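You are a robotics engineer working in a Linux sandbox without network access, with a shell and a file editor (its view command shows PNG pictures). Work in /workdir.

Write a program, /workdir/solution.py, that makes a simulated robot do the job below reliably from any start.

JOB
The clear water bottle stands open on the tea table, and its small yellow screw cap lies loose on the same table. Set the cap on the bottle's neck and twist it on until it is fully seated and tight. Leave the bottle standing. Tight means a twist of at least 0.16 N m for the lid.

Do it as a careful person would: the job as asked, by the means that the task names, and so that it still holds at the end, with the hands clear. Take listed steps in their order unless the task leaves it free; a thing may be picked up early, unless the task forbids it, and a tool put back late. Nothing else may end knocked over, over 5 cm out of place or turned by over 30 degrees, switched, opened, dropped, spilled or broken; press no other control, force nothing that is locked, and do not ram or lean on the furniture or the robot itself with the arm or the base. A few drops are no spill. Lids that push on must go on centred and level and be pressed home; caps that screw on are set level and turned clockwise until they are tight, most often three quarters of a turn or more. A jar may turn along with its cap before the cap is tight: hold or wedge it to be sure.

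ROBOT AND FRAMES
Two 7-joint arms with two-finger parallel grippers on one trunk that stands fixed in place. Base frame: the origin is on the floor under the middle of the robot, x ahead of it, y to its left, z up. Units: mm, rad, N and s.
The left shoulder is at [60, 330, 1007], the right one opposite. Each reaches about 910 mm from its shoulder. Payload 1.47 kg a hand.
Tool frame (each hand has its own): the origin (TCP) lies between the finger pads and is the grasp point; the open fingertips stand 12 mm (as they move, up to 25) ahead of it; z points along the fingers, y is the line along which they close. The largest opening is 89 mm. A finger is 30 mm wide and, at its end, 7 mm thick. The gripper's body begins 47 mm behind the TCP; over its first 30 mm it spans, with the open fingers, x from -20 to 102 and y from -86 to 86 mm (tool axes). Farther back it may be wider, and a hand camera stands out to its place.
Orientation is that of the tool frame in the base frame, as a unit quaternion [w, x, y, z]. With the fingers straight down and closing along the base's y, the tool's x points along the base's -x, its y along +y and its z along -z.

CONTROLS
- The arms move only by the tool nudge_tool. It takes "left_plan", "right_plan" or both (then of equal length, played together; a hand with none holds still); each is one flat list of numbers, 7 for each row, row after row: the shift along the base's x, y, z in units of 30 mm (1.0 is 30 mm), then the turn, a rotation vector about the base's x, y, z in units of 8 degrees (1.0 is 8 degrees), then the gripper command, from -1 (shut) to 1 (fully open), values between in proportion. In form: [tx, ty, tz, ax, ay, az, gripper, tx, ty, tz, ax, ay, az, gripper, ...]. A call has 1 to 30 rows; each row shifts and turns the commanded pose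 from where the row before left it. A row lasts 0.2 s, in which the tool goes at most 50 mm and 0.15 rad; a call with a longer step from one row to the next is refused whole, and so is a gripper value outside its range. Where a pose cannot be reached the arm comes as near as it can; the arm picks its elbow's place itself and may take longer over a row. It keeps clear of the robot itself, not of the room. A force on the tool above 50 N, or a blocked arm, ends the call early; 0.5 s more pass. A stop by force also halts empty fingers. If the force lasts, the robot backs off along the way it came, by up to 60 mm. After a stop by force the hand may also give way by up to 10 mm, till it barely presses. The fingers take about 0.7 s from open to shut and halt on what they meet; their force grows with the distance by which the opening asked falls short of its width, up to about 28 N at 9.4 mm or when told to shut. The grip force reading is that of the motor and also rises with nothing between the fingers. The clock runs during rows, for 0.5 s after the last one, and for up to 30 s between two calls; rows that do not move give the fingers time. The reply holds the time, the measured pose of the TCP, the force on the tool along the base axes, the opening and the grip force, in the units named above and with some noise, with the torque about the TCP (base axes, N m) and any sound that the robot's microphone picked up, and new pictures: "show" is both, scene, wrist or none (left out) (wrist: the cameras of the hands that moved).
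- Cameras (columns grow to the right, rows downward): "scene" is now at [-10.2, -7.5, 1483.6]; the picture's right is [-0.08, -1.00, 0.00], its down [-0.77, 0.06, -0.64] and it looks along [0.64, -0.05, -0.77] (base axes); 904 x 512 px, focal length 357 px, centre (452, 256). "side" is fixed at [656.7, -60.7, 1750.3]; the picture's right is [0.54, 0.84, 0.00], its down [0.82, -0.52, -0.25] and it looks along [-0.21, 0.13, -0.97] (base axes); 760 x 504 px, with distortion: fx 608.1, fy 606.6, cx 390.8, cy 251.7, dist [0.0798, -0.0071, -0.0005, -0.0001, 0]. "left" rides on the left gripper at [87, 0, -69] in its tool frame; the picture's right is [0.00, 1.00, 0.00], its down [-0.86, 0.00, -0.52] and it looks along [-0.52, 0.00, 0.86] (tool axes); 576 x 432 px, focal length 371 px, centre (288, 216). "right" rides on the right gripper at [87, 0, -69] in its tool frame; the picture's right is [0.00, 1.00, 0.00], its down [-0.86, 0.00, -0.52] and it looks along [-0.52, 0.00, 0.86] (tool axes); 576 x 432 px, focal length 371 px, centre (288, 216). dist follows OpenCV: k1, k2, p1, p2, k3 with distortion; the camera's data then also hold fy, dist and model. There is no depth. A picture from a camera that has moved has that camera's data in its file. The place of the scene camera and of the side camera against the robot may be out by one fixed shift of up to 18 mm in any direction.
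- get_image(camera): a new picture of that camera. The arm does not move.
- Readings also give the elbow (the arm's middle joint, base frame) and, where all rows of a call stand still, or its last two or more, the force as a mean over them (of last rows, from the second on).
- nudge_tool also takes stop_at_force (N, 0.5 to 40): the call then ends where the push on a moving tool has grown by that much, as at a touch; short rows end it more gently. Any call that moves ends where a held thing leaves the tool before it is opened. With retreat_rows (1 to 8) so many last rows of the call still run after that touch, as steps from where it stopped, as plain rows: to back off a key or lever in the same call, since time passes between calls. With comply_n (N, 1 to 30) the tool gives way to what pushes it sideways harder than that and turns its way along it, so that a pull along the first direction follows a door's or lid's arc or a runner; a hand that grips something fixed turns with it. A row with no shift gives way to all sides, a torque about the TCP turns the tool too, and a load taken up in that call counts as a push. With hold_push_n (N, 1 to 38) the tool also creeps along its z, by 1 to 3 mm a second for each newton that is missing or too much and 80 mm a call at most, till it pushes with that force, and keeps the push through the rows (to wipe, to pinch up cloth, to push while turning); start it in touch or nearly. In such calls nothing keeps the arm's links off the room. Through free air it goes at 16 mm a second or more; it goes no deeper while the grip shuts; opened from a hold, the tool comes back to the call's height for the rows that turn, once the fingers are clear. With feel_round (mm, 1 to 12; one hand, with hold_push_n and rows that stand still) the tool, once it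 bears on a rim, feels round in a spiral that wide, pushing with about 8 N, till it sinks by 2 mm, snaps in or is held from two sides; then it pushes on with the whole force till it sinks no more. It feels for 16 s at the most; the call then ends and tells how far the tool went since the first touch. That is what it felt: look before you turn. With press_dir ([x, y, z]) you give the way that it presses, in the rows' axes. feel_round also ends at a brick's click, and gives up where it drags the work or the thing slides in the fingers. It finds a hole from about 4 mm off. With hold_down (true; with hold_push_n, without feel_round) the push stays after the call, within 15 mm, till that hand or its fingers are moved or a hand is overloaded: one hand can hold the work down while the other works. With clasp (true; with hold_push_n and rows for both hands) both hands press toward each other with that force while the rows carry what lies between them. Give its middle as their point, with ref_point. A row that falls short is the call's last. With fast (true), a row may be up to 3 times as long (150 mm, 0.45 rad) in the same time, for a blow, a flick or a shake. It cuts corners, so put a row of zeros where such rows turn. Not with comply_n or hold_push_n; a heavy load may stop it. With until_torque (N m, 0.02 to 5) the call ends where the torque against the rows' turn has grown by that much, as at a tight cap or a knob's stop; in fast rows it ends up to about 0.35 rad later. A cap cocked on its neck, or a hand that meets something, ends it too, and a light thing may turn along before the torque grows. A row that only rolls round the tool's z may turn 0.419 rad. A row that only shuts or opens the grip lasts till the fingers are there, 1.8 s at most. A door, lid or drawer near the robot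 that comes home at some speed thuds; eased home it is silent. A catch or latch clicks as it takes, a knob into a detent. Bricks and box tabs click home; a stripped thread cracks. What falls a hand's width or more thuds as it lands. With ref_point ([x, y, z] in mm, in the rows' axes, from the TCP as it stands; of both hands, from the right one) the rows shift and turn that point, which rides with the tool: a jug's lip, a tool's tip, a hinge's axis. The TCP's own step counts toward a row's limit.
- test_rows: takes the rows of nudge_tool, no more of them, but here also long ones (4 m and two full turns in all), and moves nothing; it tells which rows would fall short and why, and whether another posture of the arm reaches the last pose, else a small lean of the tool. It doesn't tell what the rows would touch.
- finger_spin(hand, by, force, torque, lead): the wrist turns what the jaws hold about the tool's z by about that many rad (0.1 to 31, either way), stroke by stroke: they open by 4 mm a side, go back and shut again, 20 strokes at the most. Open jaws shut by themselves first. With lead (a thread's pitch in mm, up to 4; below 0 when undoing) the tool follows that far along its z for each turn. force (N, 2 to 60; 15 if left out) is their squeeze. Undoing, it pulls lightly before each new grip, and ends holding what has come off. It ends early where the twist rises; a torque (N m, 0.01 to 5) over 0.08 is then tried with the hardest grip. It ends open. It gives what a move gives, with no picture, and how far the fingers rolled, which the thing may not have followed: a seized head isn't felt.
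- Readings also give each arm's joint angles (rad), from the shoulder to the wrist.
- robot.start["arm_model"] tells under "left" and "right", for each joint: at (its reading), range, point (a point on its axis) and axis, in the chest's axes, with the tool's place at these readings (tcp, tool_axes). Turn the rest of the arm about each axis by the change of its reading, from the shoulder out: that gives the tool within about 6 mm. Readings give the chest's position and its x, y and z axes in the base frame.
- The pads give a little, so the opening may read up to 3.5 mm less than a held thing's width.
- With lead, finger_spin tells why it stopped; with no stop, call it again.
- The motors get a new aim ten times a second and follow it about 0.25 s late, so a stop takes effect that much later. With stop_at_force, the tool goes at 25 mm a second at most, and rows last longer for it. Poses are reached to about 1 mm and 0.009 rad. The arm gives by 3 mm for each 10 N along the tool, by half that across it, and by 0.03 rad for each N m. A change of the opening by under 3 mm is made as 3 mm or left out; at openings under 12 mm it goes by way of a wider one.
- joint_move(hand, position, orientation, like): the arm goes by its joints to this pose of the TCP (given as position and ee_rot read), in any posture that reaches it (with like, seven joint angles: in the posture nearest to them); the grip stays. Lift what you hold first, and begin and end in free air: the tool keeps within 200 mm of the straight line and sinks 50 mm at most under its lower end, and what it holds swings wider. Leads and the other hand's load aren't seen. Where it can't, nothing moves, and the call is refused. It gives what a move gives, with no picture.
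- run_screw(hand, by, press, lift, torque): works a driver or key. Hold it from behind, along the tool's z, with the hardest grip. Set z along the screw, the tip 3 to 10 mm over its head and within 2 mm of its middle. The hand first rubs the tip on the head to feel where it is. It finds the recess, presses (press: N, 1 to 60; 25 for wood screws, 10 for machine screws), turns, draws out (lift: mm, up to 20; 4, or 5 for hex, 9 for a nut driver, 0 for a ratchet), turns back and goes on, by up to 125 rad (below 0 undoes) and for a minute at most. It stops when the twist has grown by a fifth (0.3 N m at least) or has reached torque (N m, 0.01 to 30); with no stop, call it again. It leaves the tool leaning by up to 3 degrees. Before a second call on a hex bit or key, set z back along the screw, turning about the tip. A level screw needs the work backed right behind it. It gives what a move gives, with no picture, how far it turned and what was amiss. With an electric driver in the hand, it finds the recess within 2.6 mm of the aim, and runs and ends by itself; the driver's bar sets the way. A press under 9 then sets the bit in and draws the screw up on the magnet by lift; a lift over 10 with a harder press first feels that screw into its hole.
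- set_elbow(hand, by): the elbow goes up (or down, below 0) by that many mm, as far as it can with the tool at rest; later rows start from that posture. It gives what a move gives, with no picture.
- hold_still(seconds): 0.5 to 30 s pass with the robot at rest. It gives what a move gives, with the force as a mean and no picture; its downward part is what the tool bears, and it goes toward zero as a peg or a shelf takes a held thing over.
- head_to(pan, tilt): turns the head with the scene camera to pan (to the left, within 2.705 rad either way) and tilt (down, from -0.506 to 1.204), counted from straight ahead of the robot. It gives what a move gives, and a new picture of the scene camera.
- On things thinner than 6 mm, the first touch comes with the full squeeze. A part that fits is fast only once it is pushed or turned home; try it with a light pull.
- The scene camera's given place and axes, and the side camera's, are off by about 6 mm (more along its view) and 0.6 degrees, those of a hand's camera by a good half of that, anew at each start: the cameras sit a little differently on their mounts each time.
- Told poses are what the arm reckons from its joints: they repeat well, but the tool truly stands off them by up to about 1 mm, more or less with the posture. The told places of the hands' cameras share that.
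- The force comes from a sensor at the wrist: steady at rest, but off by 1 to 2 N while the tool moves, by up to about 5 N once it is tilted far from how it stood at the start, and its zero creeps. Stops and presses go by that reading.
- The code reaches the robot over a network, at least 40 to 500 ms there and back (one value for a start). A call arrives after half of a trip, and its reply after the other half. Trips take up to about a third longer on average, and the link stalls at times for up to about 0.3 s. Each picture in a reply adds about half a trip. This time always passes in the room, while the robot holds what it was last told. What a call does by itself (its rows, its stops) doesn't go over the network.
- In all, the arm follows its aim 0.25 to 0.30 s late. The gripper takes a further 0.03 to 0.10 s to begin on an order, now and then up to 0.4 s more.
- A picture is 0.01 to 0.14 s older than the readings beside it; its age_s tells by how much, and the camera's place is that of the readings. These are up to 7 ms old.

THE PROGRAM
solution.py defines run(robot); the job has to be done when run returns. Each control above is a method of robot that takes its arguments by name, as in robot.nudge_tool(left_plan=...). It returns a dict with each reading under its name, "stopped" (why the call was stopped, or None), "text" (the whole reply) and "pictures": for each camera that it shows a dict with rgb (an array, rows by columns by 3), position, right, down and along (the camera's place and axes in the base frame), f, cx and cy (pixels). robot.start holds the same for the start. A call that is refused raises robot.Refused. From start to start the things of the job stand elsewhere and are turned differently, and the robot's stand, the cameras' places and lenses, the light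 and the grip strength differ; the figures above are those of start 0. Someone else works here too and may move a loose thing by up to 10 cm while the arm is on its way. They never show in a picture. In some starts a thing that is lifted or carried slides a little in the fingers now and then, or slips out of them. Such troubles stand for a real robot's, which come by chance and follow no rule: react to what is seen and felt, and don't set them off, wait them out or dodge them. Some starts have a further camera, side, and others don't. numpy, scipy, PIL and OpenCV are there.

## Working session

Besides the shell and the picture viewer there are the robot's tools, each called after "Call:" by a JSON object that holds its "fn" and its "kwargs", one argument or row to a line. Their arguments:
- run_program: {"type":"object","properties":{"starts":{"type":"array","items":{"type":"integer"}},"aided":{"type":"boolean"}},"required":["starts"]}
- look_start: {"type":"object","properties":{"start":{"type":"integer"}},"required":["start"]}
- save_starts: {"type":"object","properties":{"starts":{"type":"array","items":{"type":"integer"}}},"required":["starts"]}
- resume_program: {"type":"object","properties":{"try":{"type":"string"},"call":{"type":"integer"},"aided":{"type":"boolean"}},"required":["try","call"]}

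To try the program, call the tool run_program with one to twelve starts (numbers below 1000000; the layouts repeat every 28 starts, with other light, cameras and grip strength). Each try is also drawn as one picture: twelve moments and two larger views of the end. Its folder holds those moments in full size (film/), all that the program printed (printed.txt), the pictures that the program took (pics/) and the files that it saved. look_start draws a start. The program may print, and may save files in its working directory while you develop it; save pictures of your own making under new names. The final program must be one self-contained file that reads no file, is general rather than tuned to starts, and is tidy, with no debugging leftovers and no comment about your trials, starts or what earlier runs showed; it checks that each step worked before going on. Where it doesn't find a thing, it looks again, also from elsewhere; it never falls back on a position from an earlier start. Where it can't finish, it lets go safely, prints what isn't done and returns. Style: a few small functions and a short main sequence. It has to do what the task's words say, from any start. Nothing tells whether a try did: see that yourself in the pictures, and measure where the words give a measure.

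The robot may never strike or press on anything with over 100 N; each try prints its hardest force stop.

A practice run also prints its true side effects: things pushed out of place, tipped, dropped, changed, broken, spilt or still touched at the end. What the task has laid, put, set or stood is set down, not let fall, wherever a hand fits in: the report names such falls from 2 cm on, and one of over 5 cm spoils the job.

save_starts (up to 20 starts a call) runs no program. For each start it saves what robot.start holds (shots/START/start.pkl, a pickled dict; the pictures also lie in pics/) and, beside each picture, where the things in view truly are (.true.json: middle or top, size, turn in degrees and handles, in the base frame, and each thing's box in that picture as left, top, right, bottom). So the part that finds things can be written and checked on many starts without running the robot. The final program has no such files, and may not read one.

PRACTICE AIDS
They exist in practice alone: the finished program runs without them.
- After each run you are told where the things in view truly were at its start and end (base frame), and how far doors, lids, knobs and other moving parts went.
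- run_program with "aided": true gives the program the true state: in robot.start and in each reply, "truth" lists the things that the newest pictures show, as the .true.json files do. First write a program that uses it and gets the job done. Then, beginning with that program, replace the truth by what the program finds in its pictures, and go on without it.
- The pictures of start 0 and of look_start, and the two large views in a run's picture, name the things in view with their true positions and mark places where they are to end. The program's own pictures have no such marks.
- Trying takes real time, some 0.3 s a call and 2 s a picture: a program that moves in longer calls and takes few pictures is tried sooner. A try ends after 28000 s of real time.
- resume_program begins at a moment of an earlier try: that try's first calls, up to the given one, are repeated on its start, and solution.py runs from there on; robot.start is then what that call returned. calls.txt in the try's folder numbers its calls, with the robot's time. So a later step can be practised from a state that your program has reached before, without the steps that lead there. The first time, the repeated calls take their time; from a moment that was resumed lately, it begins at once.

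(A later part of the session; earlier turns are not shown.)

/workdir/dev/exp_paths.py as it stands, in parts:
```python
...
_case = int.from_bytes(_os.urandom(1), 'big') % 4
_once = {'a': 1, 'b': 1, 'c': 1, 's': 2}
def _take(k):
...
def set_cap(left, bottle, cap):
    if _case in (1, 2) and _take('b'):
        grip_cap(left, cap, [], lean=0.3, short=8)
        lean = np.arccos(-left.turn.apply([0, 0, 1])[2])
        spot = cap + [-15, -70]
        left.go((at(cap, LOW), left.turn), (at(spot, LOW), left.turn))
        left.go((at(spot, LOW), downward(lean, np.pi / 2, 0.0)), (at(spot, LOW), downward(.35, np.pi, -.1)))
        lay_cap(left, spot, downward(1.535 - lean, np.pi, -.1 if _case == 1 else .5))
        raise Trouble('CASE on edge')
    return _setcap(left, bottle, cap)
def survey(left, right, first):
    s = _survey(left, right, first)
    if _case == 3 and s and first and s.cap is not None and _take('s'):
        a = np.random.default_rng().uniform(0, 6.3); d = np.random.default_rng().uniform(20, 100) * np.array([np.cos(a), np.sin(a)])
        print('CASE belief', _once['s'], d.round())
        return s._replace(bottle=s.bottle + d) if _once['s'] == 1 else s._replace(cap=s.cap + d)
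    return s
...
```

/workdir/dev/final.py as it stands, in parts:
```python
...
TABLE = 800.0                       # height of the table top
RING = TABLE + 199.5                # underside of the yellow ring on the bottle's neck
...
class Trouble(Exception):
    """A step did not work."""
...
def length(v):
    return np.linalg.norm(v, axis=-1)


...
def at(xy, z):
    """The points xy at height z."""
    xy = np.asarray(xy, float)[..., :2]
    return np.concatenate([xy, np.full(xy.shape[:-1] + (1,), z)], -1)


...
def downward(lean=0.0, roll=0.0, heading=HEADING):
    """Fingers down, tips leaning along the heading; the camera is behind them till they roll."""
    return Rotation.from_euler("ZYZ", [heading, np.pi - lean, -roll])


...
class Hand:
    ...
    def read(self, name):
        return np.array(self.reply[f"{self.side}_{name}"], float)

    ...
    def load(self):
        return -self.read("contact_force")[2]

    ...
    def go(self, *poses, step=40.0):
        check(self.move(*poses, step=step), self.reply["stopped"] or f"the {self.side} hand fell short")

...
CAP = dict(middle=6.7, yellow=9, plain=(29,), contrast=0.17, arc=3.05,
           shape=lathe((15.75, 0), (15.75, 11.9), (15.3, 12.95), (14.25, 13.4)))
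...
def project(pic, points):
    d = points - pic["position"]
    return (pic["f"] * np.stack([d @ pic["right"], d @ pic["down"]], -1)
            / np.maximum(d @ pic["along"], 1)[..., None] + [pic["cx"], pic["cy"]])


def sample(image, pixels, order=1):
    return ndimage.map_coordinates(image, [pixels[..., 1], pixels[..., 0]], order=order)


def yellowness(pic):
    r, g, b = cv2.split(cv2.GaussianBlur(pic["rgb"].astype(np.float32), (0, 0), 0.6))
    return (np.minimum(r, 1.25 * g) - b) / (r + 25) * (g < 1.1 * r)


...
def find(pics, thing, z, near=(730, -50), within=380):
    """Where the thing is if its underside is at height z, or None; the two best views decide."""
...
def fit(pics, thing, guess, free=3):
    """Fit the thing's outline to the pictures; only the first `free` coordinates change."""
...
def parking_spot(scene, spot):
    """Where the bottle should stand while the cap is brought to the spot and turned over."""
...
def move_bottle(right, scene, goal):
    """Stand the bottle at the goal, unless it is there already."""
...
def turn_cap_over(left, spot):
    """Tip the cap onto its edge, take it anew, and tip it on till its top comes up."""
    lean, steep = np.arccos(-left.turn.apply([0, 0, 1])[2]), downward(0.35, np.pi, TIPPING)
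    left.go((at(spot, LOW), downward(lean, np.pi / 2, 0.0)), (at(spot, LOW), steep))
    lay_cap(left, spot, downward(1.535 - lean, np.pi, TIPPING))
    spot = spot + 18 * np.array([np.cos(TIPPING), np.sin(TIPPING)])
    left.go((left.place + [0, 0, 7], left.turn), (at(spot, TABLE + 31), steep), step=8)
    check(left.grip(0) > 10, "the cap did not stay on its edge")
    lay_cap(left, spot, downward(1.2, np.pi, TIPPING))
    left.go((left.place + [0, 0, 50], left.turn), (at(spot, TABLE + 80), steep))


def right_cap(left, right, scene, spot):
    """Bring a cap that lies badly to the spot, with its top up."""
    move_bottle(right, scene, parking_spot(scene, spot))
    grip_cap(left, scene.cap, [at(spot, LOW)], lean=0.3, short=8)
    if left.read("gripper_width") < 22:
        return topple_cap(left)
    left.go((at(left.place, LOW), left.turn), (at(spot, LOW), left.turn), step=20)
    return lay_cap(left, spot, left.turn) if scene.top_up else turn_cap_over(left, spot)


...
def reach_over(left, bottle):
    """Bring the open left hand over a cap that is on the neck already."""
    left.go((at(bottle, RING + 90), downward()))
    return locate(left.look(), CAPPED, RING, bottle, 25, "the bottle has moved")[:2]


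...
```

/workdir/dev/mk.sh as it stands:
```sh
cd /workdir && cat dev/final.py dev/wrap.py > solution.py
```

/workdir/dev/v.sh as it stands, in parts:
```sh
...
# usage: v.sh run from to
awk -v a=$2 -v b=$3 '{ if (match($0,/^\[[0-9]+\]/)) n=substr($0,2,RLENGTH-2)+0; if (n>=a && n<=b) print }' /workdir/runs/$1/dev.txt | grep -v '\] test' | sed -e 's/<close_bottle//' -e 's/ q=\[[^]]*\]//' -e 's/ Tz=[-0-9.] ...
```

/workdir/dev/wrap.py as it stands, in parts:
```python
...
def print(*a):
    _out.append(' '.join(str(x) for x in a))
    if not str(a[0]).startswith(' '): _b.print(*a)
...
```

Call:
{"fn": "run_program", "kwargs": {
  "starts": [1,2,4,6,8,10,11,15,17,18,21,25],
  "aided": true
}}

```text
start 1: the program ran to its end; ended at 428 s after 215 calls; force stops 0; side effects: none; picture: runs/022_start1/film.png
truly, at the start (base frame, mm): water bottle middle [668.0, -29.0, 906.0], turned -39.0 degrees
truly, at the end (base frame, mm): water bottle middle [671.0, -25.0, 906.0], turned -49.0 degrees; lid middle [671.0, -25.0, 1010.0], turned 75.0 degrees
truly, parts that move: kettle lid turns from 0 (shut) to 82 (open) degrees: -0 at the start, -0 to -0 on the way, -0 at the end; kettle switch turns from 0 (shut) to 14 (open) degrees: 0 at the start, 0 to 0 on the way, 0 at the end
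Trouble: CASE skip.
CASE belief 1 [98. 17.]
Trouble: the bottle has moved.
CASE belief 0 [52. 12.]
Trouble: the cap has moved.
Done: the cap is seated and tight, and the bottle stands in its place.

start 2: the program ran to its end; ended at 371 s after 173 calls; force stops 0; side effects: none; picture: runs/022_start2/film.png
truly, at the start (base frame, mm): water bottle middle [625.0, 63.0, 906.0], turned 88.0 degrees
truly, at the end (base frame, mm): water bottle middle [626.0, 67.0, 906.0], turned 89.0 degrees; lid middle [626.0, 67.0, 1010.0], turned 92.0 degrees
truly, parts that move: kettle lid turns from 0 (shut) to 82 (open) degrees: -0 at the start, -0 to -0 on the way, -0 at the end; kettle switch turns from 0 (shut) to 14 (open) degrees: 0 at the start, 0 to 0 on the way, 0 at the end
Trouble: CASE loose on neck.
CASE fake gap
Done: the cap is seated and tight, and the bottle stands in its place.

start 4: the program ran to its end; ended at 639 s after 361 calls; force stops 0; side effects: none; picture: runs/022_start4/film.png
truly, at the start (base frame, mm): water bottle middle [740.0, -127.0, 906.0], turned 17.0 degrees
truly, at the end (base frame, mm): water bottle middle [740.0, -122.0, 906.0], turned 20.0 degrees; lid middle [740.0, -123.0, 1010.0], turned 63.0 degrees
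truly, parts that move: kettle lid turns from 0 (shut) to 82 (open) degrees: -0 at the start, -0 to -0 on the way, -0 at the end; kettle switch turns from 0 (shut) to 14 (open) degrees: 0 at the start, 0 to 0 on the way, 0 at the end
Trouble: CASE on edge.
Trouble: the left hand fell short.
Done: the cap is seated and tight, and the bottle stands in its place.

start 6: the program ran to its end; ended at 315 s after 158 calls; force stops 0; side effects: none; picture: runs/022_start6/film.png
truly, at the start (base frame, mm): water bottle middle [723.0, 121.0, 906.0], turned 105.0 degrees
truly, at the end (base frame, mm): water bottle middle [726.0, 125.0, 906.0], turned 105.0 degrees; lid middle [726.0, 125.0, 1010.0], turned 88.0 degrees; mug middle [730.0, -270.0, 847.0], turned -90.0 degrees
truly, parts that move: kettle lid turns from 0 (shut) to 82 (open) degrees: -0 at the start, -0 to -0 on the way, -0 at the end; kettle switch turns from 0 (shut) to 14 (open) degrees: 0 at the start, 0 to 0 on the way, 0 at the end
Trouble: CASE loose on neck.
CASE fake gap
Done: the cap is seated and tight, and the bottle stands in its place.

start 8: the program ran to its end; ended at 665 s after 397 calls; force stops 0; side effects: none; picture: runs/022_start8/film.png
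truly, at the start (base frame, mm): water bottle middle [729.0, -60.0, 906.0], turned 92.0 degrees
truly, at the end (base frame, mm): water bottle middle [717.0, -56.0, 906.0], turned 97.0 degrees; lid middle [717.0, -56.0, 1010.0], turned 67.0 degrees
truly, parts that move: kettle lid turns from 0 (shut) to 82 (open) degrees: -0 at the start, -0 to -0 on the way, -0 at the end; kettle switch turns from 0 (shut) to 14 (open) degrees: 0 at the start, 0 to 0 on the way, 0 at the end
Trouble: CASE on edge.
Trouble: the cap does not go over the neck.
Done: the cap is seated and tight, and the bottle stands in its place.

start 10: the program ran to its end; ended at 749 s after 414 calls; force stops 0; side effects: none; picture: runs/022_start10/film.png
truly, at the start (base frame, mm): water bottle middle [793.0, 22.0, 906.0], turned -98.0 degrees
truly, at the end (base frame, mm): water bottle middle [798.0, 25.0, 906.0], turned -109.0 degrees; lid middle [798.0, 25.0, 1010.0], turned 149.0 degrees
truly, parts that move: kettle lid turns from 0 (shut) to 82 (open) degrees: -0 at the start, -0 to -0 on the way, -0 at the end; kettle switch turns from 0 (shut) to 14 (open) degrees: 0 at the start, 0 to 0 on the way, 0 at the end
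Trouble: CASE on edge.
Trouble: the bottle slid in the fingers.
Trouble: stopped in row 10 (left hand): the held thing left the tool; the commanded pose is now the measured one.
Trouble: the cap did not stay on its edge.
Trouble: the bottle slid in the fingers.
Done: the cap is seated and tight, and the bottle stands in its place.

start 11: the program ran to its end; ended at 1101 s after 591 calls; force stops 0; side effects: none; picture: runs/022_start11/film.png
truly, at the start (base frame, mm): water bottle middle [740.0, -201.0, 906.0], turned 166.0 degrees
truly, at the end (base frame, mm): water bottle middle [745.0, -200.0, 906.0], turned 175.0 degrees; lid middle [745.0, -200.0, 1010.0], turned -97.0 degrees
truly, parts that move: kettle lid turns from 0 (shut) to 82 (open) degrees: -0 at the start, -0 to -0 on the way, -0 at the end; kettle switch turns from 0 (shut) to 14 (open) degrees: 0 at the start, 0 to 0 on the way, 0 at the end
Trouble: the bottle slid in the fingers.
Trouble: the bottle slid in the fingers.
Trouble: stopped in row 6 (left hand): the held thing left the tool; the commanded pose is now the measured one.
Trouble: the cap does not go over the neck.
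Trouble: the bottle slid in the fingers.
Trouble: CASE loose on neck.
Trouble: the left hand fell short.
Trouble: the left hand fell short.
CASE fake gap
Trouble: the bottle slid in the fingers.
Done: the cap is seated and tight, and the bottle stands in its place.

start 15: the program ran to its end; ended at 423 s after 234 calls; force stops 0; side effects: none; picture: runs/022_start15/film.png
truly, at the start (base frame, mm): water bottle middle [676.0, -166.0, 906.0], turned -49.0 degrees
truly, at the end (base frame, mm): water bottle middle [676.0, -171.0, 906.0], turned -59.0 degrees; lid middle [676.0, -171.0, 1010.0], turned 51.0 degrees
truly, parts that move: kettle lid turns from 0 (shut) to 82 (open) degrees: -0 at the start, -0 to -0 on the way, -0 at the end; kettle switch turns from 0 (shut) to 14 (open) degrees: 0 at the start, 0 to 0 on the way, 0 at the end
Trouble: the bottle slid in the fingers.
Trouble: CASE loose on neck.
CASE fake gap
Done: the cap is seated and tight, and the bottle stands in its place.

start 17: the program ran to its end; ended at 915 s after 483 calls; force stops 0; side effects: none; picture: runs/022_start17/film.png
truly, at the start (base frame, mm): water bottle middle [740.0, -96.0, 906.0], turned 96.0 degrees
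truly, at the end (base frame, mm): water bottle middle [739.0, -96.0, 906.0], turned 95.0 degrees; lid middle [739.0, -96.0, 1010.0], turned 47.0 degrees
truly, parts that move: kettle lid turns from 0 (shut) to 82 (open) degrees: -0 at the start, -0 to -0 on the way, -0 at the end; kettle switch turns from 0 (shut) to 14 (open) degrees: 0 at the start, 0 to 0 on the way, 0 at the end
Trouble: CASE on edge.
Trouble: the cap does not go over the neck.
Trouble: the bottle slid in the fingers.
Trouble: the bottle slid in the fingers.
Trouble: the bottle slid in the fingers.
Done: the cap is seated and tight, and the bottle stands in its place.

start 18: the program ran to its end; ended at 442 s after 289 calls; force stops 0; side effects: none; picture: runs/022_start18/film.png
truly, at the start (base frame, mm): water bottle middle [629.0, -205.0, 906.0], turned -72.0 degrees
truly, at the end (base frame, mm): water bottle middle [636.0, -202.0, 906.0], turned -62.0 degrees; lid middle [636.0, -202.0, 1010.0], turned 131.0 degrees; mug middle [730.0, -220.0, 847.0], turned -90.0 degrees
truly, parts that move: kettle lid turns from 0 (shut) to 82 (open) degrees: -0 at the start, -0 to -0 on the way, -0 at the end; kettle switch turns from 0 (shut) to 14 (open) degrees: 0 at the start, 0 to 0 on the way, 0 at the end
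Trouble: stopped in row 13 (left hand): the held thing left the tool; the commanded pose is now the measured one.
Trouble: the bottle slid in the fingers.
Trouble: the bottle slid in the fingers.
Trouble: the bottle slid in the fingers.
Done: the cap is seated and tight, and the bottle stands in its place.

start 21: the program ran to its end; ended at 770 s after 503 calls; force stops 0; side effects: none; picture: runs/022_start21/film.png
truly, at the start (base frame, mm): water bottle middle [738.0, -158.0, 906.0], turned -19.0 degrees
truly, at the end (base frame, mm): water bottle middle [739.0, -157.0, 906.0], turned -29.0 degrees; lid middle [739.0, -157.0, 1010.0], turned -60.0 degrees; mug middle [730.0, -270.0, 847.0], turned -90.0 degrees
truly, parts that move: kettle lid turns from 0 (shut) to 82 (open) degrees: -0 at the start, -0 to -0 on the way, -0 at the end; kettle switch turns from 0 (shut) to 14 (open) degrees: 0 at the start, 0 to 0.5 on the way, 0 at the end
Trouble: CASE on edge.
Trouble: the cap does not go over the neck.
Trouble: the fingers did not get down round the cap.
Trouble: the fingers did not get down round the cap.
Trouble: the fingers did not get down round the cap.
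Trouble: the fingers did not get down round the cap.
Trouble: the fingers did not get down round the cap.
Done: the cap is seated and tight, and the bottle stands in its place.

start 25: the program ran to its end; ended at 798 s after 402 calls; force stops 0; side effects: none; picture: runs/022_start25/film.png
truly, at the start (base frame, mm): water bottle middle [812.0, -152.0, 906.0], turned -148.0 degrees
truly, at the end (base frame, mm): water bottle middle [811.0, -147.0, 906.0], turned -150.0 degrees; lid middle [811.0, -147.0, 1010.0], turned -38.0 degrees; mug middle [730.0, -270.0, 847.0], turned -90.0 degrees
truly, parts that move: kettle lid turns from 0 (shut) to 82 (open) degrees: -0 at the start, -0 to -0 on the way, -0 at the end; kettle switch turns from 0 (shut) to 14 (open) degrees: 0 at the start, 0 to 0 on the way, 0 at the end
Trouble: CASE on edge.
Trouble: the cap does not go over the neck.
Done: the cap is seated and tight, and the bottle stands in its place.
```

```bash
cd /workdir; for r in 8 17 21 25 11 4 10; do echo == $r; grep -E "read_scene|Trouble|_spot|grip<grip_cap|touch_down<grip_cap|grip<turn_cap|topple|'lid'.*" runs/022_start$r/dev.txt | awk '/lid/ && /survey/ {sub(/.*lid/,"lid"); l=$0; next} /lid/ {next} /read_scene/ {print $0, l; l=""; next} {print}' | sed -e 's/<close_bottle//' -e 's/ F=.* w=/ w=/' -e 's/ q=.*//' | grep -v "work_spot\|parking" | cut -c1-130 | head -24; done
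```

```text
== 8
   read_scene ([717.3, -54.7], [714.3, 51.4], True) lid', 720, 50, 806, 0, 0)]
[52] t=85 l grip<grip_cap<set_cap<close_bottle p=[399.8, 149.8, 1219.5] w=54.9
[56] t=96 l touch_down<grip_cap<set_cap<close_bottle p=[710.5, 51.0, 826.1] w=55.2
[58] t=100 l grip<grip_cap<set_cap<close_bottle p=[710.6, 51.0, 830.4] w=31.5
Trouble: CASE on edge.
   read_scene ([664.0, 195.0], [717.9, -4.0], True) lid', 718, -5, 816, 90, 118)]
[84] t=155 l grip<grip_cap<set_cap<set_cap<close_bottle p=[400.4, 149.7, 1219.6] w=54.9
[88] t=166 l touch_down<grip_cap<set_cap<set_cap<close_bottle p=[725.6, -0.7, 825.4] w=54.9
[90] t=169 l grip<grip_cap<set_cap<set_cap<close_bottle p=[725.7, -0.9, 828.6] w=33.3
Trouble: the cap does not go over the neck.
   read_scene ([664.0, 195.0], [673.6, -6.9], False) lid', 681, -10, 806, 180, -8)]
   cap_spot [715.0, 60.0]
[213] t=344 l grip<grip_cap<right_cap<close_bottle p=[400.4, 149.7, 1220.2] w=54.9
[217] t=354 l touch_down<grip_cap<right_cap<close_bottle p=[673.7, -8.5, 826.3] w=54.9
[219] t=357 l grip<grip_cap<right_cap<close_bottle p=[673.4, -8.7, 829.3] w=30.9
[226] t=374 l grip<turn_cap_over<right_cap<close_bottle p=[726.8, 46.8, 830.7] w=31.2
   read_scene ([706.0, -187.0], [714.3, 43.6], True) lid', 721, 42, 806, 0, -11)]
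[295] t=481 l grip<grip_cap<set_cap<set_cap<close_bottle p=[400.1, 150.1, 1220.2] w=54.9
[299] t=491 l touch_down<grip_cap<set_cap<set_cap<close_bottle p=[719.8, 42.9, 825.4] w=54.9
[301] t=494 l grip<grip_cap<set_cap<set_cap<close_bottle p=[719.5, 43.1, 828.2] w=31.2
   read_scene ([663.4, 194.2], None, True) lid', 674, 195, 1010, 0, 85)]
   read_scene ([706.5, -50.0], None, True) lid', 717, -56, 1010, 0, 67)]
== 17
   read_scene ([734.0, -98.0], [716.1, 1.2], True) lid', 720, 0, 806, 0, 0)]
[51] t=91 l grip<grip_cap<set_cap<close_bottle p=[399.7, 150.0, 1219.9] w=54.8
[55] t=103 l touch_down<grip_cap<set_cap<close_bottle p=[707.9, -0.1, 824.4] w=55.1
[57] t=106 l grip<grip_cap<set_cap<close_bottle p=[707.5, 0.6, 827.3] w=31.7
Trouble: CASE on edge.
   read_scene ([675.0, 148.0], [720.1, -57.3], True) lid', 717, -56, 816, 90, -62)]
[85] t=169 l grip<grip_cap<set_cap<set_cap<close_bottle p=[399.9, 149.8, 1220.6] w=54.8
[89] t=179 l touch_down<grip_cap<set_cap<set_cap<close_bottle p=[724.4, -52.1, 824.8] w=54.8
[91] t=182 l grip<grip_cap<set_cap<set_cap<close_bottle p=[724.3, -52.0, 828.0] w=32.7
Trouble: the cap does not go over the neck.
   read_scene ([675.0, 148.0], [676.0, -67.2], False) 
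   cap_spot [705.0, 10.0]
   read_scene ([678.0, 154.0], [675.7, -67.9], False) 
   cap_spot [705.0, 10.0]
   read_scene ([678.0, 157.0], [675.4, -68.3], False) 
   cap_spot [705.0, 10.0]
   read_scene ([684.0, 150.0], [675.7, -67.9], False) 
   cap_spot [705.0, 10.0]
[298] t=559 l grip<grip_cap<right_cap<close_bottle p=[399.6, 150.1, 1220.1] w=54.8
[302] t=571 l touch_down<grip_cap<right_cap<close_bottle p=[667.6, -66.8, 824.5] w=54.8
[304] t=574 l grip<grip_cap<right_cap<close_bottle p=[667.3, -66.6, 827.6] w=30.7
[311] t=595 l grip<turn_cap_over<right_cap<close_bottle p=[716.7, -3.2, 831.0] w=31.7
   read_scene ([690.0, -245.0], [715.5, -4.7], True) lid', 719, -7, 806, 0, -31)]
[384] t=719 l grip<grip_cap<set_cap<set_cap<close_bottle p=[400.0, 149.8, 1220.4] w=54.5
== 21
   read_scene ([734.0, -157.0], [673.4, 50.3], True) lid', 670, 50, 806, 0, 0)]
[63] t=91 l grip<grip_cap<set_cap<close_bottle p=[399.9, 150.0, 1220.0] w=54.8
[67] t=100 l touch_down<grip_cap<set_cap<close_bottle p=[661.1, 51.0, 825.7] w=54.8
[69] t=102 l grip<grip_cap<set_cap<close_bottle p=[660.9, 51.3, 828.6] w=31.6
Trouble: CASE on edge.
   read_scene ([632.0, 205.0], [677.3, -2.1], True) lid', 675, -6, 816, 90, 117)]
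[92] t=155 l grip<grip_cap<set_cap<set_cap<close_bottle p=[399.8, 150.3, 1220.1] w=54.3
[96] t=166 l touch_down<grip_cap<set_cap<set_cap<close_bottle p=[682.9, -2.9, 822.3] w=54.8
[98] t=168 l grip<grip_cap<set_cap<set_cap<close_bottle p=[682.8, -2.8, 825.3] w=33.2
Trouble: the cap does not go over the neck.
   read_scene ([631.3, 204.7], [801.7, 43.6], True) 
[215] t=317 l grip<grip_cap<set_cap<set_cap<close_bottle p=[400.0, 150.0, 1220.0] w=54.3
[219] t=325 l touch_down<grip_cap<set_cap<set_cap<close_bottle p=[796.0, 44.7, 853.9] w=54.3
Trouble: the fingers did not get down round the cap.
   read_scene ([624.0, 7.0], [792.8, 45.7], True) 
[275] t=404 l grip<grip_cap<set_cap<set_cap<close_bottle p=[399.8, 149.9, 1220.0] w=54.3
[279] t=411 l touch_down<grip_cap<set_cap<set_cap<close_bottle p=[796.7, 44.3, 854.6] w=54.3
Trouble: the fingers did not get down round the cap.
   read_scene ([668.7, 205.3], [801.0, 44.0], True) 
[304] t=446 l grip<grip_cap<set_cap<set_cap<close_bottle p=[399.7, 149.9, 1220.3] w=54.3
[308] t=453 l touch_down<grip_cap<set_cap<set_cap<close_bottle p=[795.3, 45.3, 852.1] w=54.3
Trouble: the fingers did not get down round the cap.
   read_scene ([669.0, 205.0], [802.4, 43.7], True) 
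[333] t=492 l grip<grip_cap<set_cap<set_cap<close_bottle p=[400.3, 150.0, 1219.8] w=54.3
== 25
   read_scene ([807.3, -147.3], [670.8, 51.7], True) lid', 670, 50, 806, 0, 0)]
[63] t=116 l grip<grip_cap<set_cap<close_bottle p=[400.1, 150.3, 1220.2] w=54.8
[67] t=127 l touch_down<grip_cap<set_cap<close_bottle p=[659.2, 50.7, 824.8] w=54.8
[69] t=130 l grip<grip_cap<set_cap<close_bottle p=[658.8, 50.7, 827.8] w=31.7
Trouble: CASE on edge.
   read_scene ([623.0, 200.0], [678.4, 2.4], True) lid', 672, -6, 816, 90, -62)]
[92] t=194 l grip<grip_cap<set_cap<set_cap<close_bottle p=[399.8, 150.4, 1220.3] w=54.8
[96] t=206 l touch_down<grip_cap<set_cap<set_cap<close_bottle p=[678.0, -3.5, 821.3] w=54.8
[98] t=209 l grip<grip_cap<set_cap<set_cap<close_bottle p=[677.7, -3.0, 824.5] w=32.8
Trouble: the cap does not go over the neck.
   read_scene ([623.3, 200.7], [651.9, -12.2], False) lid', 650, -16, 806, 180, 57)]
   cap_spot [670.0, 50.0]
[221] t=423 l grip<grip_cap<right_cap<close_bottle p=[400.4, 149.8, 1219.7] w=54.8
[225] t=435 l touch_down<grip_cap<right_cap<close_bottle p=[640.1, -14.1, 824.7] w=54.8
[227] t=438 l grip<grip_cap<right_cap<close_bottle p=[639.9, -14.2, 827.9] w=31.2
[234] t=460 l grip<turn_cap_over<right_cap<close_bottle p=[681.3, 36.0, 831.6] w=31.2
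   read_scene ([647.0, -186.0], [683.2, 42.3], True) lid', 683, 41, 806, 0, -104)]
[299] t=583 l grip<grip_cap<set_cap<set_cap<close_bottle p=[399.6, 149.7, 1220.0] w=54.8
[303] t=595 l touch_down<grip_cap<set_cap<set_cap<close_bottle p=[680.2, 41.1, 821.5] w=54.8
[305] t=599 l grip<grip_cap<set_cap<set_cap<close_bottle p=[680.2, 41.3, 824.5] w=31.7
   read_scene ([621.3, 198.0], None, True) lid', 629, 200, 1010, 0, -10)]
   read_scene ([806.3, -144.8], None, True) lid', 811, -147, 1010, 0, -38)]
== 11
   read_scene ([738.0, -201.0], [717.6, 8.0], True) lid', 720, 0, 806, 0, 0)]
   read_scene ([731.0, -184.0], [717.6, 8.0], True) lid', 720, 0, 806, 0, 0)]
   read_scene ([734.0, -188.0], [717.1, 8.2], True) lid', 720, 0, 806, 0, 0)]
[118] t=211 l grip<grip_cap<set_cap<set_cap<close_bottle p=[400.0, 150.0, 1220.1] w=54.7
[122] t=221 l touch_down<grip_cap<set_cap<set_cap<close_bottle p=[718.5, 3.6, 824.7] w=54.7
[124] t=224 l grip<grip_cap<set_cap<set_cap<close_bottle p=[718.1, 3.9, 827.9] w=31.6
Trouble: stopped in row 6 (left hand): the held thing left the tool; the commanded pose is now the measured one.
   read_scene ([674.0, 163.0], [732.2, 13.9], True) lid', 728, 7, 816, 90, 98)]
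[148] t=266 l grip<grip_cap<set_cap<set_cap<close_bottle p=[400.1, 149.8, 1219.8] w=54.4
[152] t=278 l touch_down<grip_cap<set_cap<set_cap<close_bottle p=[737.5, 12.3, 825.5] w=54.4
[154] t=281 l grip<grip_cap<set_cap<set_cap<close_bottle p=[737.4, 12.7, 828.5] w=31.3
Trouble: the cap does not go over the neck.
   read_scene ([680.0, 157.0], [706.7, 16.0], False) lid', 709, 8, 806, 180, 151)]
   cap_spot [720.0, 10.0]
[278] t=478 l grip<grip_cap<right_cap<close_bottle p=[399.7, 150.0, 1220.0] w=54.4
[282] t=488 l touch_down<grip_cap<right_cap<close_bottle p=[701.5, 11.9, 825.4] w=54.4
[284] t=491 l grip<grip_cap<right_cap<close_bottle p=[701.6, 12.2, 828.6] w=31.3
[291] t=511 l grip<turn_cap_over<right_cap<close_bottle p=[732.1, -3.4, 830.9] w=31.3
   read_scene ([699.3, -225.3], [729.7, 3.2], True) lid', 733, -5, 806, 0, -166)]
   read_scene ([705.3, -225.3], [729.2, 3.0], True) lid', 733, -5, 806, 0, -166)]
[389] t=681 l grip<grip_cap<set_cap<set_cap<close_bottle p=[400.7, 149.2, 1219.7] w=54.7
[393] t=692 l touch_down<grip_cap<set_cap<set_cap<close_bottle p=[730.9, -1.1, 825.4] w=55.1
[395] t=696 l grip<grip_cap<set_cap<set_cap<close_bottle p=[730.7, -1.0, 828.3] w=31.3
Trouble: CASE loose on neck.
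== 4
   read_scene ([736.0, -123.0], [718.0, 47.0], True) lid', 720, 50, 806, 0, 0)]
[58] t=95 l grip<grip_cap<set_cap<close_bottle p=[399.8, 150.1, 1220.3] w=54.7
[62] t=104 l touch_down<grip_cap<set_cap<close_bottle p=[713.3, 47.3, 826.5] w=54.7
[64] t=107 l grip<grip_cap<set_cap<close_bottle p=[713.2, 47.2, 829.6] w=31.5
Trouble: CASE on edge.
   read_scene ([670.0, 197.0], [730.0, -27.2], True) lid', 724, -22, 816, 90, 84)]
[92] t=164 l grip<grip_cap<set_cap<set_cap<close_bottle p=[399.7, 150.3, 1220.0] w=54.3
[96] t=175 l touch_down<grip_cap<set_cap<set_cap<close_bottle p=[736.6, -22.4, 826.9] w=54.3
[98] t=178 l grip<grip_cap<set_cap<set_cap<close_bottle p=[736.5, -22.4, 829.8] w=32.5
Trouble: the left hand fell short.
   read_scene ([671.0, 196.0], [693.0, -16.0], False) 
   cap_spot [720.0, 45.0]
[168] t=297 l grip<grip_cap<right_cap<close_bottle p=[400.1, 150.3, 1219.8] w=54.7
[172] t=308 l touch_down<grip_cap<right_cap<close_bottle p=[688.7, -22.5, 826.5] w=54.7
[174] t=311 l grip<grip_cap<right_cap<close_bottle p=[688.8, -21.8, 829.4] w=31.2
[181] t=329 l grip<turn_cap_over<right_cap<close_bottle p=[731.9, 32.1, 830.9] w=31.2
   read_scene ([684.0, -194.0], [730.1, 33.2], True) lid', 732, 36, 806, 0, -6)]
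[251] t=441 l grip<grip_cap<set_cap<set_cap<close_bottle p=[400.8, 150.0, 1219.9] w=54.7
[255] t=452 l touch_down<grip_cap<set_cap<set_cap<close_bottle p=[733.3, 32.1, 825.4] w=54.7
[257] t=455 l grip<grip_cap<set_cap<set_cap<close_bottle p=[732.9, 32.4, 828.7] w=31.2
   read_scene ([671.2, 193.2], None, True) lid', 680, 200, 1010, 0, 86)]
   read_scene ([730.1, -120.6], None, True) lid', 740, -123, 1010, 0, 63)]
== 10
   read_scene ([797.0, 25.0], [720.3, 50.8], True) lid', 720, 50, 806, 0, 0)]
[48] t=84 l grip<grip_cap<set_cap<close_bottle p=[399.8, 149.5, 1219.6] w=54.8
[52] t=94 l touch_down<grip_cap<set_cap<close_bottle p=[714.9, 48.4, 825.7] w=54.8
[54] t=97 l grip<grip_cap<set_cap<close_bottle p=[715.2, 49.3, 828.5] w=31.6
Trouble: CASE on edge.
   read_scene ([678.7, 197.3], [705.9, -27.4], False) lid', 705, -28, 806, 180, 82)]
   cap_spot [720.0, 50.0]
   read_scene ([677.3, 197.3], [704.5, -27.6], False) lid', 705, -28, 806, 180, 82)]
   cap_spot [720.0, 50.0]
[149] t=258 l grip<grip_cap<right_cap<close_bottle p=[399.9, 150.2, 1220.2] w=54.8
[153] t=267 l touch_down<grip_cap<right_cap<close_bottle p=[702.7, -29.5, 825.7] w=54.8
[155] t=270 l grip<grip_cap<right_cap<close_bottle p=[702.7, -29.3, 828.8] w=31.6
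Trouble: stopped in row 10 (left hand): the held thing left the tool; the commanded pose is now the measured one.
   read_scene ([695.3, -206.7], [728.3, 45.2], False) 
   cap_spot [720.0, 50.0]
[175] t=309 l grip<grip_cap<right_cap<close_bottle p=[400.0, 149.5, 1220.1] w=54.8
[179] t=319 l touch_down<grip_cap<right_cap<close_bottle p=[725.6, 44.1, 825.5] w=54.8
[181] t=321 l grip<grip_cap<right_cap<close_bottle p=[725.4, 44.4, 828.5] w=31.6
[188] t=338 l grip<turn_cap_over<right_cap<close_bottle p=[733.0, 36.2, 833.1] w=0.0
Trouble: the cap did not stay on its edge.
   read_scene ([696.0, -207.0], [757.2, 14.4], False) 
   cap_spot [720.0, 50.0]
[206] t=379 l grip<grip_cap<right_cap<close_bottle p=[400.4, 150.1, 1219.5] w=54.8
[210] t=390 l touch_down<grip_cap<right_cap<close_bottle p=[753.3, 11.9, 825.6] w=54.8
```

```bash
cd /workdir; cat dev/t18.py | head -40; cat > dev/t24.py <<'E'
import sys,glob,pickle,re; sys.path.insert(0,'/workdir/dev')
import numpy as np
# cache: groups of survey pics / close-ups with known cap tilt
out=[]
for d in sorted(glob.glob('/workdir/runs/01[89]_*')+glob.glob('/workdir/runs/02[02]_*')):
    L=pickle.load(open(d+'/log.pkl','rb')); i=0
    while i<len(L):
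        if 'survey' in L[i]['tag']:
            j=i
            while j<len(L) and 'survey' in L[j]['tag'] and j-i<4: j+=1
            lid=[t for e in L[i:j] for t in e['truth'] if t[0]=='lid']
            k=j
            while k<len(L) and 'survey' not in L[k]['tag'] and 'grip_cap' not in L[k]['tag']: k+=1
            close=L[k]['pic'] if k<len(L) and 'grip_cap' in L[k]['tag'] else None
            if lid and lid[0][3]<830 and lid[0][3]>800 and j-i==4:
                out.append(dict(name=d[14:]+f':{i}',lid=lid[0],pics=[e['pic'] for e in L[i:j]],close=close))
            i=j
        else: i+=1
seen=set();res=[]
for o in out:
    key=(o['name'].split(':')[0],o['lid'][1:5])
    if key not in seen: seen.add(key); res.append(o)
pickle.dump(res,open('/workdir/dev/caps.pkl','wb'))
from collections import Counter
print(len(res),Counter(o['lid'][4] for o in res),Counter((o['lid'][4],o['close'] is not None) for o in res))
E
python3 dev/t24.py
```

```text
import sys,glob;sys.path.insert(0,'/workdir/dev')
import pickle,numpy as np,final as F
from final import *
sc=[]
def surveys(pat):
  for d in sorted(glob.glob(pat)):
    try:L=pickle.load(open(d+'/log.pkl','rb'))
    except Exception:continue
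    i=0
    while i<len(L):
        if L[i]['tag'].startswith('look<survey') and i+3<len(L) and all(L[i+k]['tag'].startswith('look<survey') for k in range(4)) and [L[i+k]['cam'] for k in range(4)]==['right','right','left','left']:
            T={}
            for e in L[i:i+4]:
                for t in e['truth']:T[t[0]]=t
            if 'lid' not in T:
                for e in L[i+4:i+6]:
                    for t in e['truth']:
                        if t[0]=='lid' and ('take' in e['tag'] or 'pick' in e['tag']):T.setdefault('lid',t)
            yield d.split('/')[-1],i,[e['pic'] for e in L[i:i+4]],T
            i+=4
        else:i+=1
def even(pic,cap):
    g=np.stack(np.mgrid[-15:15.1:1,-15:15.1:1],-1);r=length(g)
    v=sample(pic['rgb'][...,0].astype(float),project(pic,at(cap[:2]+g,TABLE+13.4)))
    return v[r<9].mean()/v[(r>12)&(r<15)].mean(), np.percentile(v[r<12],10)/np.percentile(v[r<15],90)
if __name__=='__main__':
  R={}
  T=dict(CAP,contrast=.03)
  for d,i,pics,tr in surveys('/workdir/runs/01[3-7]_start*'):
    t=tr.get('lid')
    if not t or t[3]>830:continue
    c=np.array(t[1:3])+.5*np.sign(t[1:3]);k='up' if t[4]<10 else 'down' if t[4]>170 else 'edge'
    for j,p in enumerate(pics):
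        xy=find([p],T,TABLE,c,20)
        if xy is None or sc[-1]<.15: R.setdefault((k,j,'miss'),[]).append([sc[-1]]);continue
        s=fit([p],T,at(xy,TABLE),2)
        R.setdefault((k,j),[]).append([*even(p,s),sc[-1],length(s[:2]-c)])
  for k,v in sorted(R.items(),key=str):
    v=np.array(v);print(k,len(v),*[str(x) for x in np.percentile(v,[0,50,100],axis=0).round(2).T])
145 Counter({0: 107, 180: 32, 90: 6}) Counter({(0, True): 87, (180, True): 30, (0, False): 20, (90, True): 6, (180, False): 2})
```

```bash
cd /workdir; cat > dev/t25.py <<'E'
import sys,pickle; sys.path.insert(0,'/workdir/dev')
from final import *
R=pickle.load(open('/workdir/dev/caps.pkl','rb'))
def feats(pic,cap):
    xy=find([pic],CAP,TABLE,cap,20)
    if xy is None: return None
    c=fit([pic],CAP,at(xy,TABLE),free=2)
    disc=np.stack(np.mgrid[-15:16,-15:16],-1)
    red=sample(pic['rgb'][...,0]+1.0,project(pic,at(disc,13.4)+c))
    ev=np.percentile(red[length(disc)<12],10)/np.percentile(red[length(disc)<15],90)
    px=project(pic,CAP['shape']+c); m=np.zeros(pic['rgb'].shape[:2],np.uint8)
    cv2.fillConvexPoly(m,cv2.convexHull((px*16).astype(np.int32)),1,shift=4)
    y=yellowness(pic); zone=ndimage.binary_dilation(m,iterations=int(np.ptp(px[:,0])*.4))
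    lo,hi=np.median(y[zone&(m==0)]),np.median(y[m>0])
    s=(y>(lo+hi)/2)&zone
    return ev,(s&(m>0)).sum()/(s|(m>0)).sum(),c
if __name__=='__main__':
    F=[]
    for o in R:
        cap=np.array(o['lid'][1:3],float)
        F.append([feats(p,cap) for p in o['pics']+([o['close']] if o['close'] else [])])
    pickle.dump(F,open('/workdir/dev/caps_f.pkl','wb'))
    for t in (90,180,0):
        rows=[(o,f) for o,f in zip(R,F) if o['lid'][4]==t]
        print('tilt',t)
        if t==90:
            for o,f in rows: print(o['name'],[None if v is None else (round(v[0],2),round(v[1],2)) for v in f])
        for k,n in enumerate(('even','iou')):
            S=[[v[k] for v in f[:4] if v] for o,f in rows]
            for nm,g in (('min',np.min),('med',np.median),('p75',lambda v:np.percentile(v,75)),('mean',np.mean)):
                print(' ',n,nm,np.percentile([g(s) for s in S if s],[0,2,10,50,90,100]).round(2))
            print(' ',n,'close',np.percentile([f[4][k] for o,f in rows if len(f)>4 and f[4]],[0,2,10,50,90,100]).round(2))
E
python3 dev/t25.py | sed 's/np.float[0-9]*//g'; python3 - <<'E'
import pickle,sys; sys.path.insert(0,'/workdir/dev')
from final import *
R=pickle.load(open('/workdir/dev/caps.pkl','rb')); rows=[]
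for o in R:
    if o['lid'][4]==90:
        r=[]
        for p in o['pics']+[o['close']]:
            c=np.array(o['lid'][1:4],float); u=project(p,c); h=int(40*p['f']/length(c-p['position']))
            r.append(cv2.resize(cv2.getRectSubPix(p['rgb'],(2*h,2*h),tuple(map(float,u))),(160,160)))
        rows.append(np.hstack(r))
cv2.imwrite('/workdir/dev/m.png',np.vstack(rows)[...,::-1])
E
```

```text
tilt 90
022_start11:22 [((0.85), (0.82)), ((0.88), (0.83)), ((0.52), (0.67)), ((0.88), (0.78)), ((0.84), (0.95))]
022_start17:8 [((0.84), (0.82)), ((0.91), (0.78)), ((0.6), (0.68)), ((0.69), (0.71)), ((0.84), (0.94))]
022_start21:8 [((0.85), (0.8)), ((0.87), (0.79)), ((0.62), (0.69)), ((0.68), (0.72)), ((0.9), (0.87))]
022_start25:8 [((0.86), (0.78)), ((0.86), (0.78)), ((0.61), (0.7)), ((0.69), (0.7)), ((0.92), (0.85))]
022_start4:8 [((0.9), (0.76)), ((0.89), (0.86)), ((0.59), (0.68)), ((0.9), (0.8)), ((0.91), (0.92))]
022_start8:8 [((0.86), (0.84)), ((0.86), (0.8)), ((0.65), (0.71)), ((0.74), (0.72)), ((0.86), (0.92))]
  even min [0.52 0.53 0.55 0.6  0.64 0.65]
  even med [0.77 0.77 0.77 0.79 0.88 0.89]
  even p75 [0.86 0.86 0.86 0.86 0.89 0.9 ]
  even mean [0.75 0.75 0.76 0.77 0.8  0.82]
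  even close [0.84 0.84 0.84 0.88 0.92 0.92]
  iou min [0.67 0.67 0.67 0.68 0.7  0.71]
  iou med [0.74 0.74 0.74 0.76 0.79 0.8 ]
  iou p75 [0.78 0.78 0.79 0.8  0.82 0.82]
  iou mean [0.74 0.74 0.74 0.76 0.77 0.77]
  iou close [0.85 0.85 0.86 0.92 0.94 0.95]
tilt 180
  even min [0.35 0.39 0.44 0.51 0.57 0.59]
  even med [0.52 0.52 0.54 0.61 0.64 0.68]
  even p75 [0.54 0.55 0.59 0.64 0.68 0.72]
  even mean [0.52 0.53 0.55 0.6  0.63 0.65]
  even close [0.41 0.42 0.44 0.51 0.57 0.6 ]
  iou min [0.66 0.75 0.82 0.86 0.88 0.92]
  iou med [0.79 0.84 0.87 0.9  0.92 0.93]
  iou p75 [0.88 0.89 0.9  0.91 0.93 0.94]
  iou mean [0.79 0.84 0.87 0.9  0.91 0.93]
  iou close [0.9  0.91 0.91 0.95 0.97 0.97]
tilt 0
  even min [0.17 0.21 0.96 0.97 0.98 0.98]
  even med [0.87 0.96 0.97 0.98 0.98 0.99]
  even p75 [0.88 0.97 0.97 0.98 0.99 0.99]
  even mean [0.77 0.78 0.97 0.98 0.98 0.99]
  even close [0.91 0.91 0.92 0.94 0.96 0.99]
  iou min [0.27 0.43 0.81 0.84 0.87 0.89]
  iou med [0.83 0.84 0.84 0.87 0.89 0.9 ]
  iou p75 [0.85 0.86 0.86 0.88 0.9  0.91]
  iou mean [0.73 0.76 0.85 0.87 0.89 0.9 ]
  iou close [0.82 0.86 0.86 0.92 0.98 0.99]
```

View /workdir/dev/m.png

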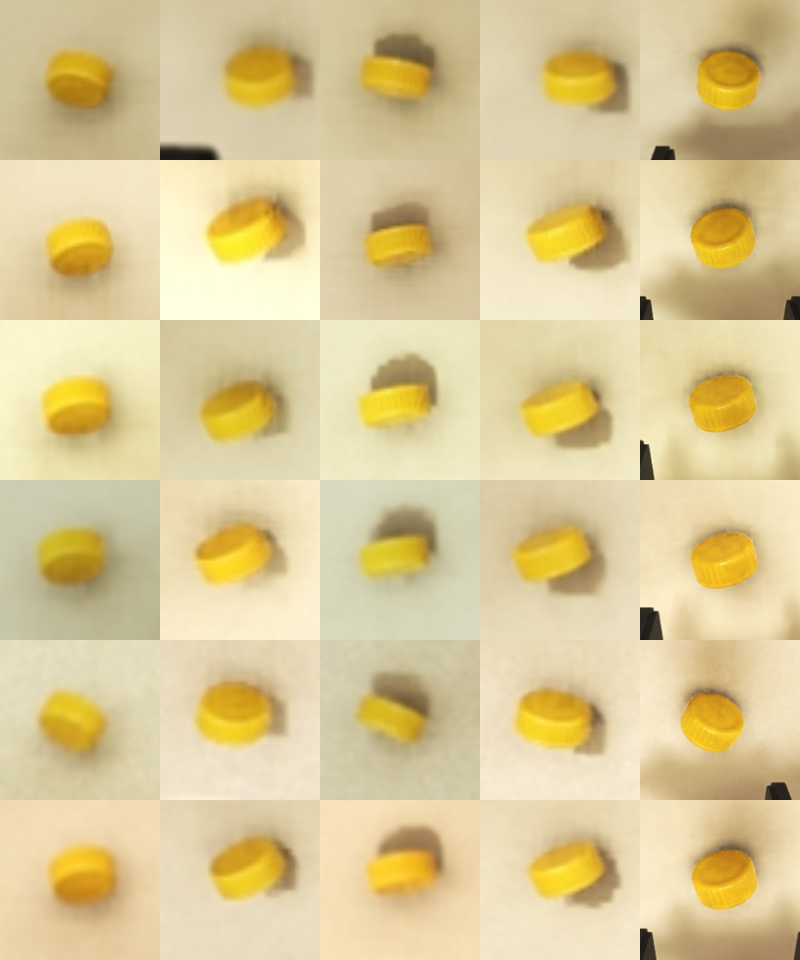

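```bash
cd /workdir; python3 - <<'E'
s=open('dev/final.py').read()
def rep(a,b):
    global s
    assert s.count(a)==1,(s.count(a),a)
    s=s.replace(a,b)
rep('> 0.81','> 0.93')
rep('''    """Bring a cap that lies badly to the spot, with its top up."""
    move_bottle(right, scene, parking_spot(scene, spot))
''','''    """Get the bottle out of the way, or else bring a cap that lies badly to the spot, top up."""
    parking = parking_spot(scene, spot)
    if parking is not scene.bottle:
        return move_bottle(right, scene, parking)
''')
rep('''    left.go((at(bottle, RING + 90), downward()))''','''    left.go((at(bottle - [20, 0], RING + 70), downward()))''')
open('dev/final.py','w').write(s)
s=open('dev/exp_paths.py').read()
s=s.replace("% 4","% 5").replace("_case in (1, 2)","_case in (1, 2, 3, 4)").replace("_case == 3","_case == 9")
s=s.replace("downward(.35, np.pi, -.1)","downward(.35, np.pi, _h)").replace("-.1 if _case == 1 else .5","_h").replace("raise Trouble('CASE on edge')","raise Trouble(f'CASE on edge {_h}')")
s=s.replace("_once = {","_h = [0, -1.3, -1.1, -.6, -.1][_case]\n_once = {").replace("cap + [-15, -70]","cap + [-15, -40]").replace("downward(lean, np.pi / 2, 0.0)","downward(lean, np.pi / 2, -.3)")
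open('dev/exp_paths.py','w').write(s)
E
cat dev/final.py dev/exp_paths.py dev/wrap.py > solution.py; python3 -c "import ast;ast.parse(open('solution.py').read())"
```

```text
(no output)
```

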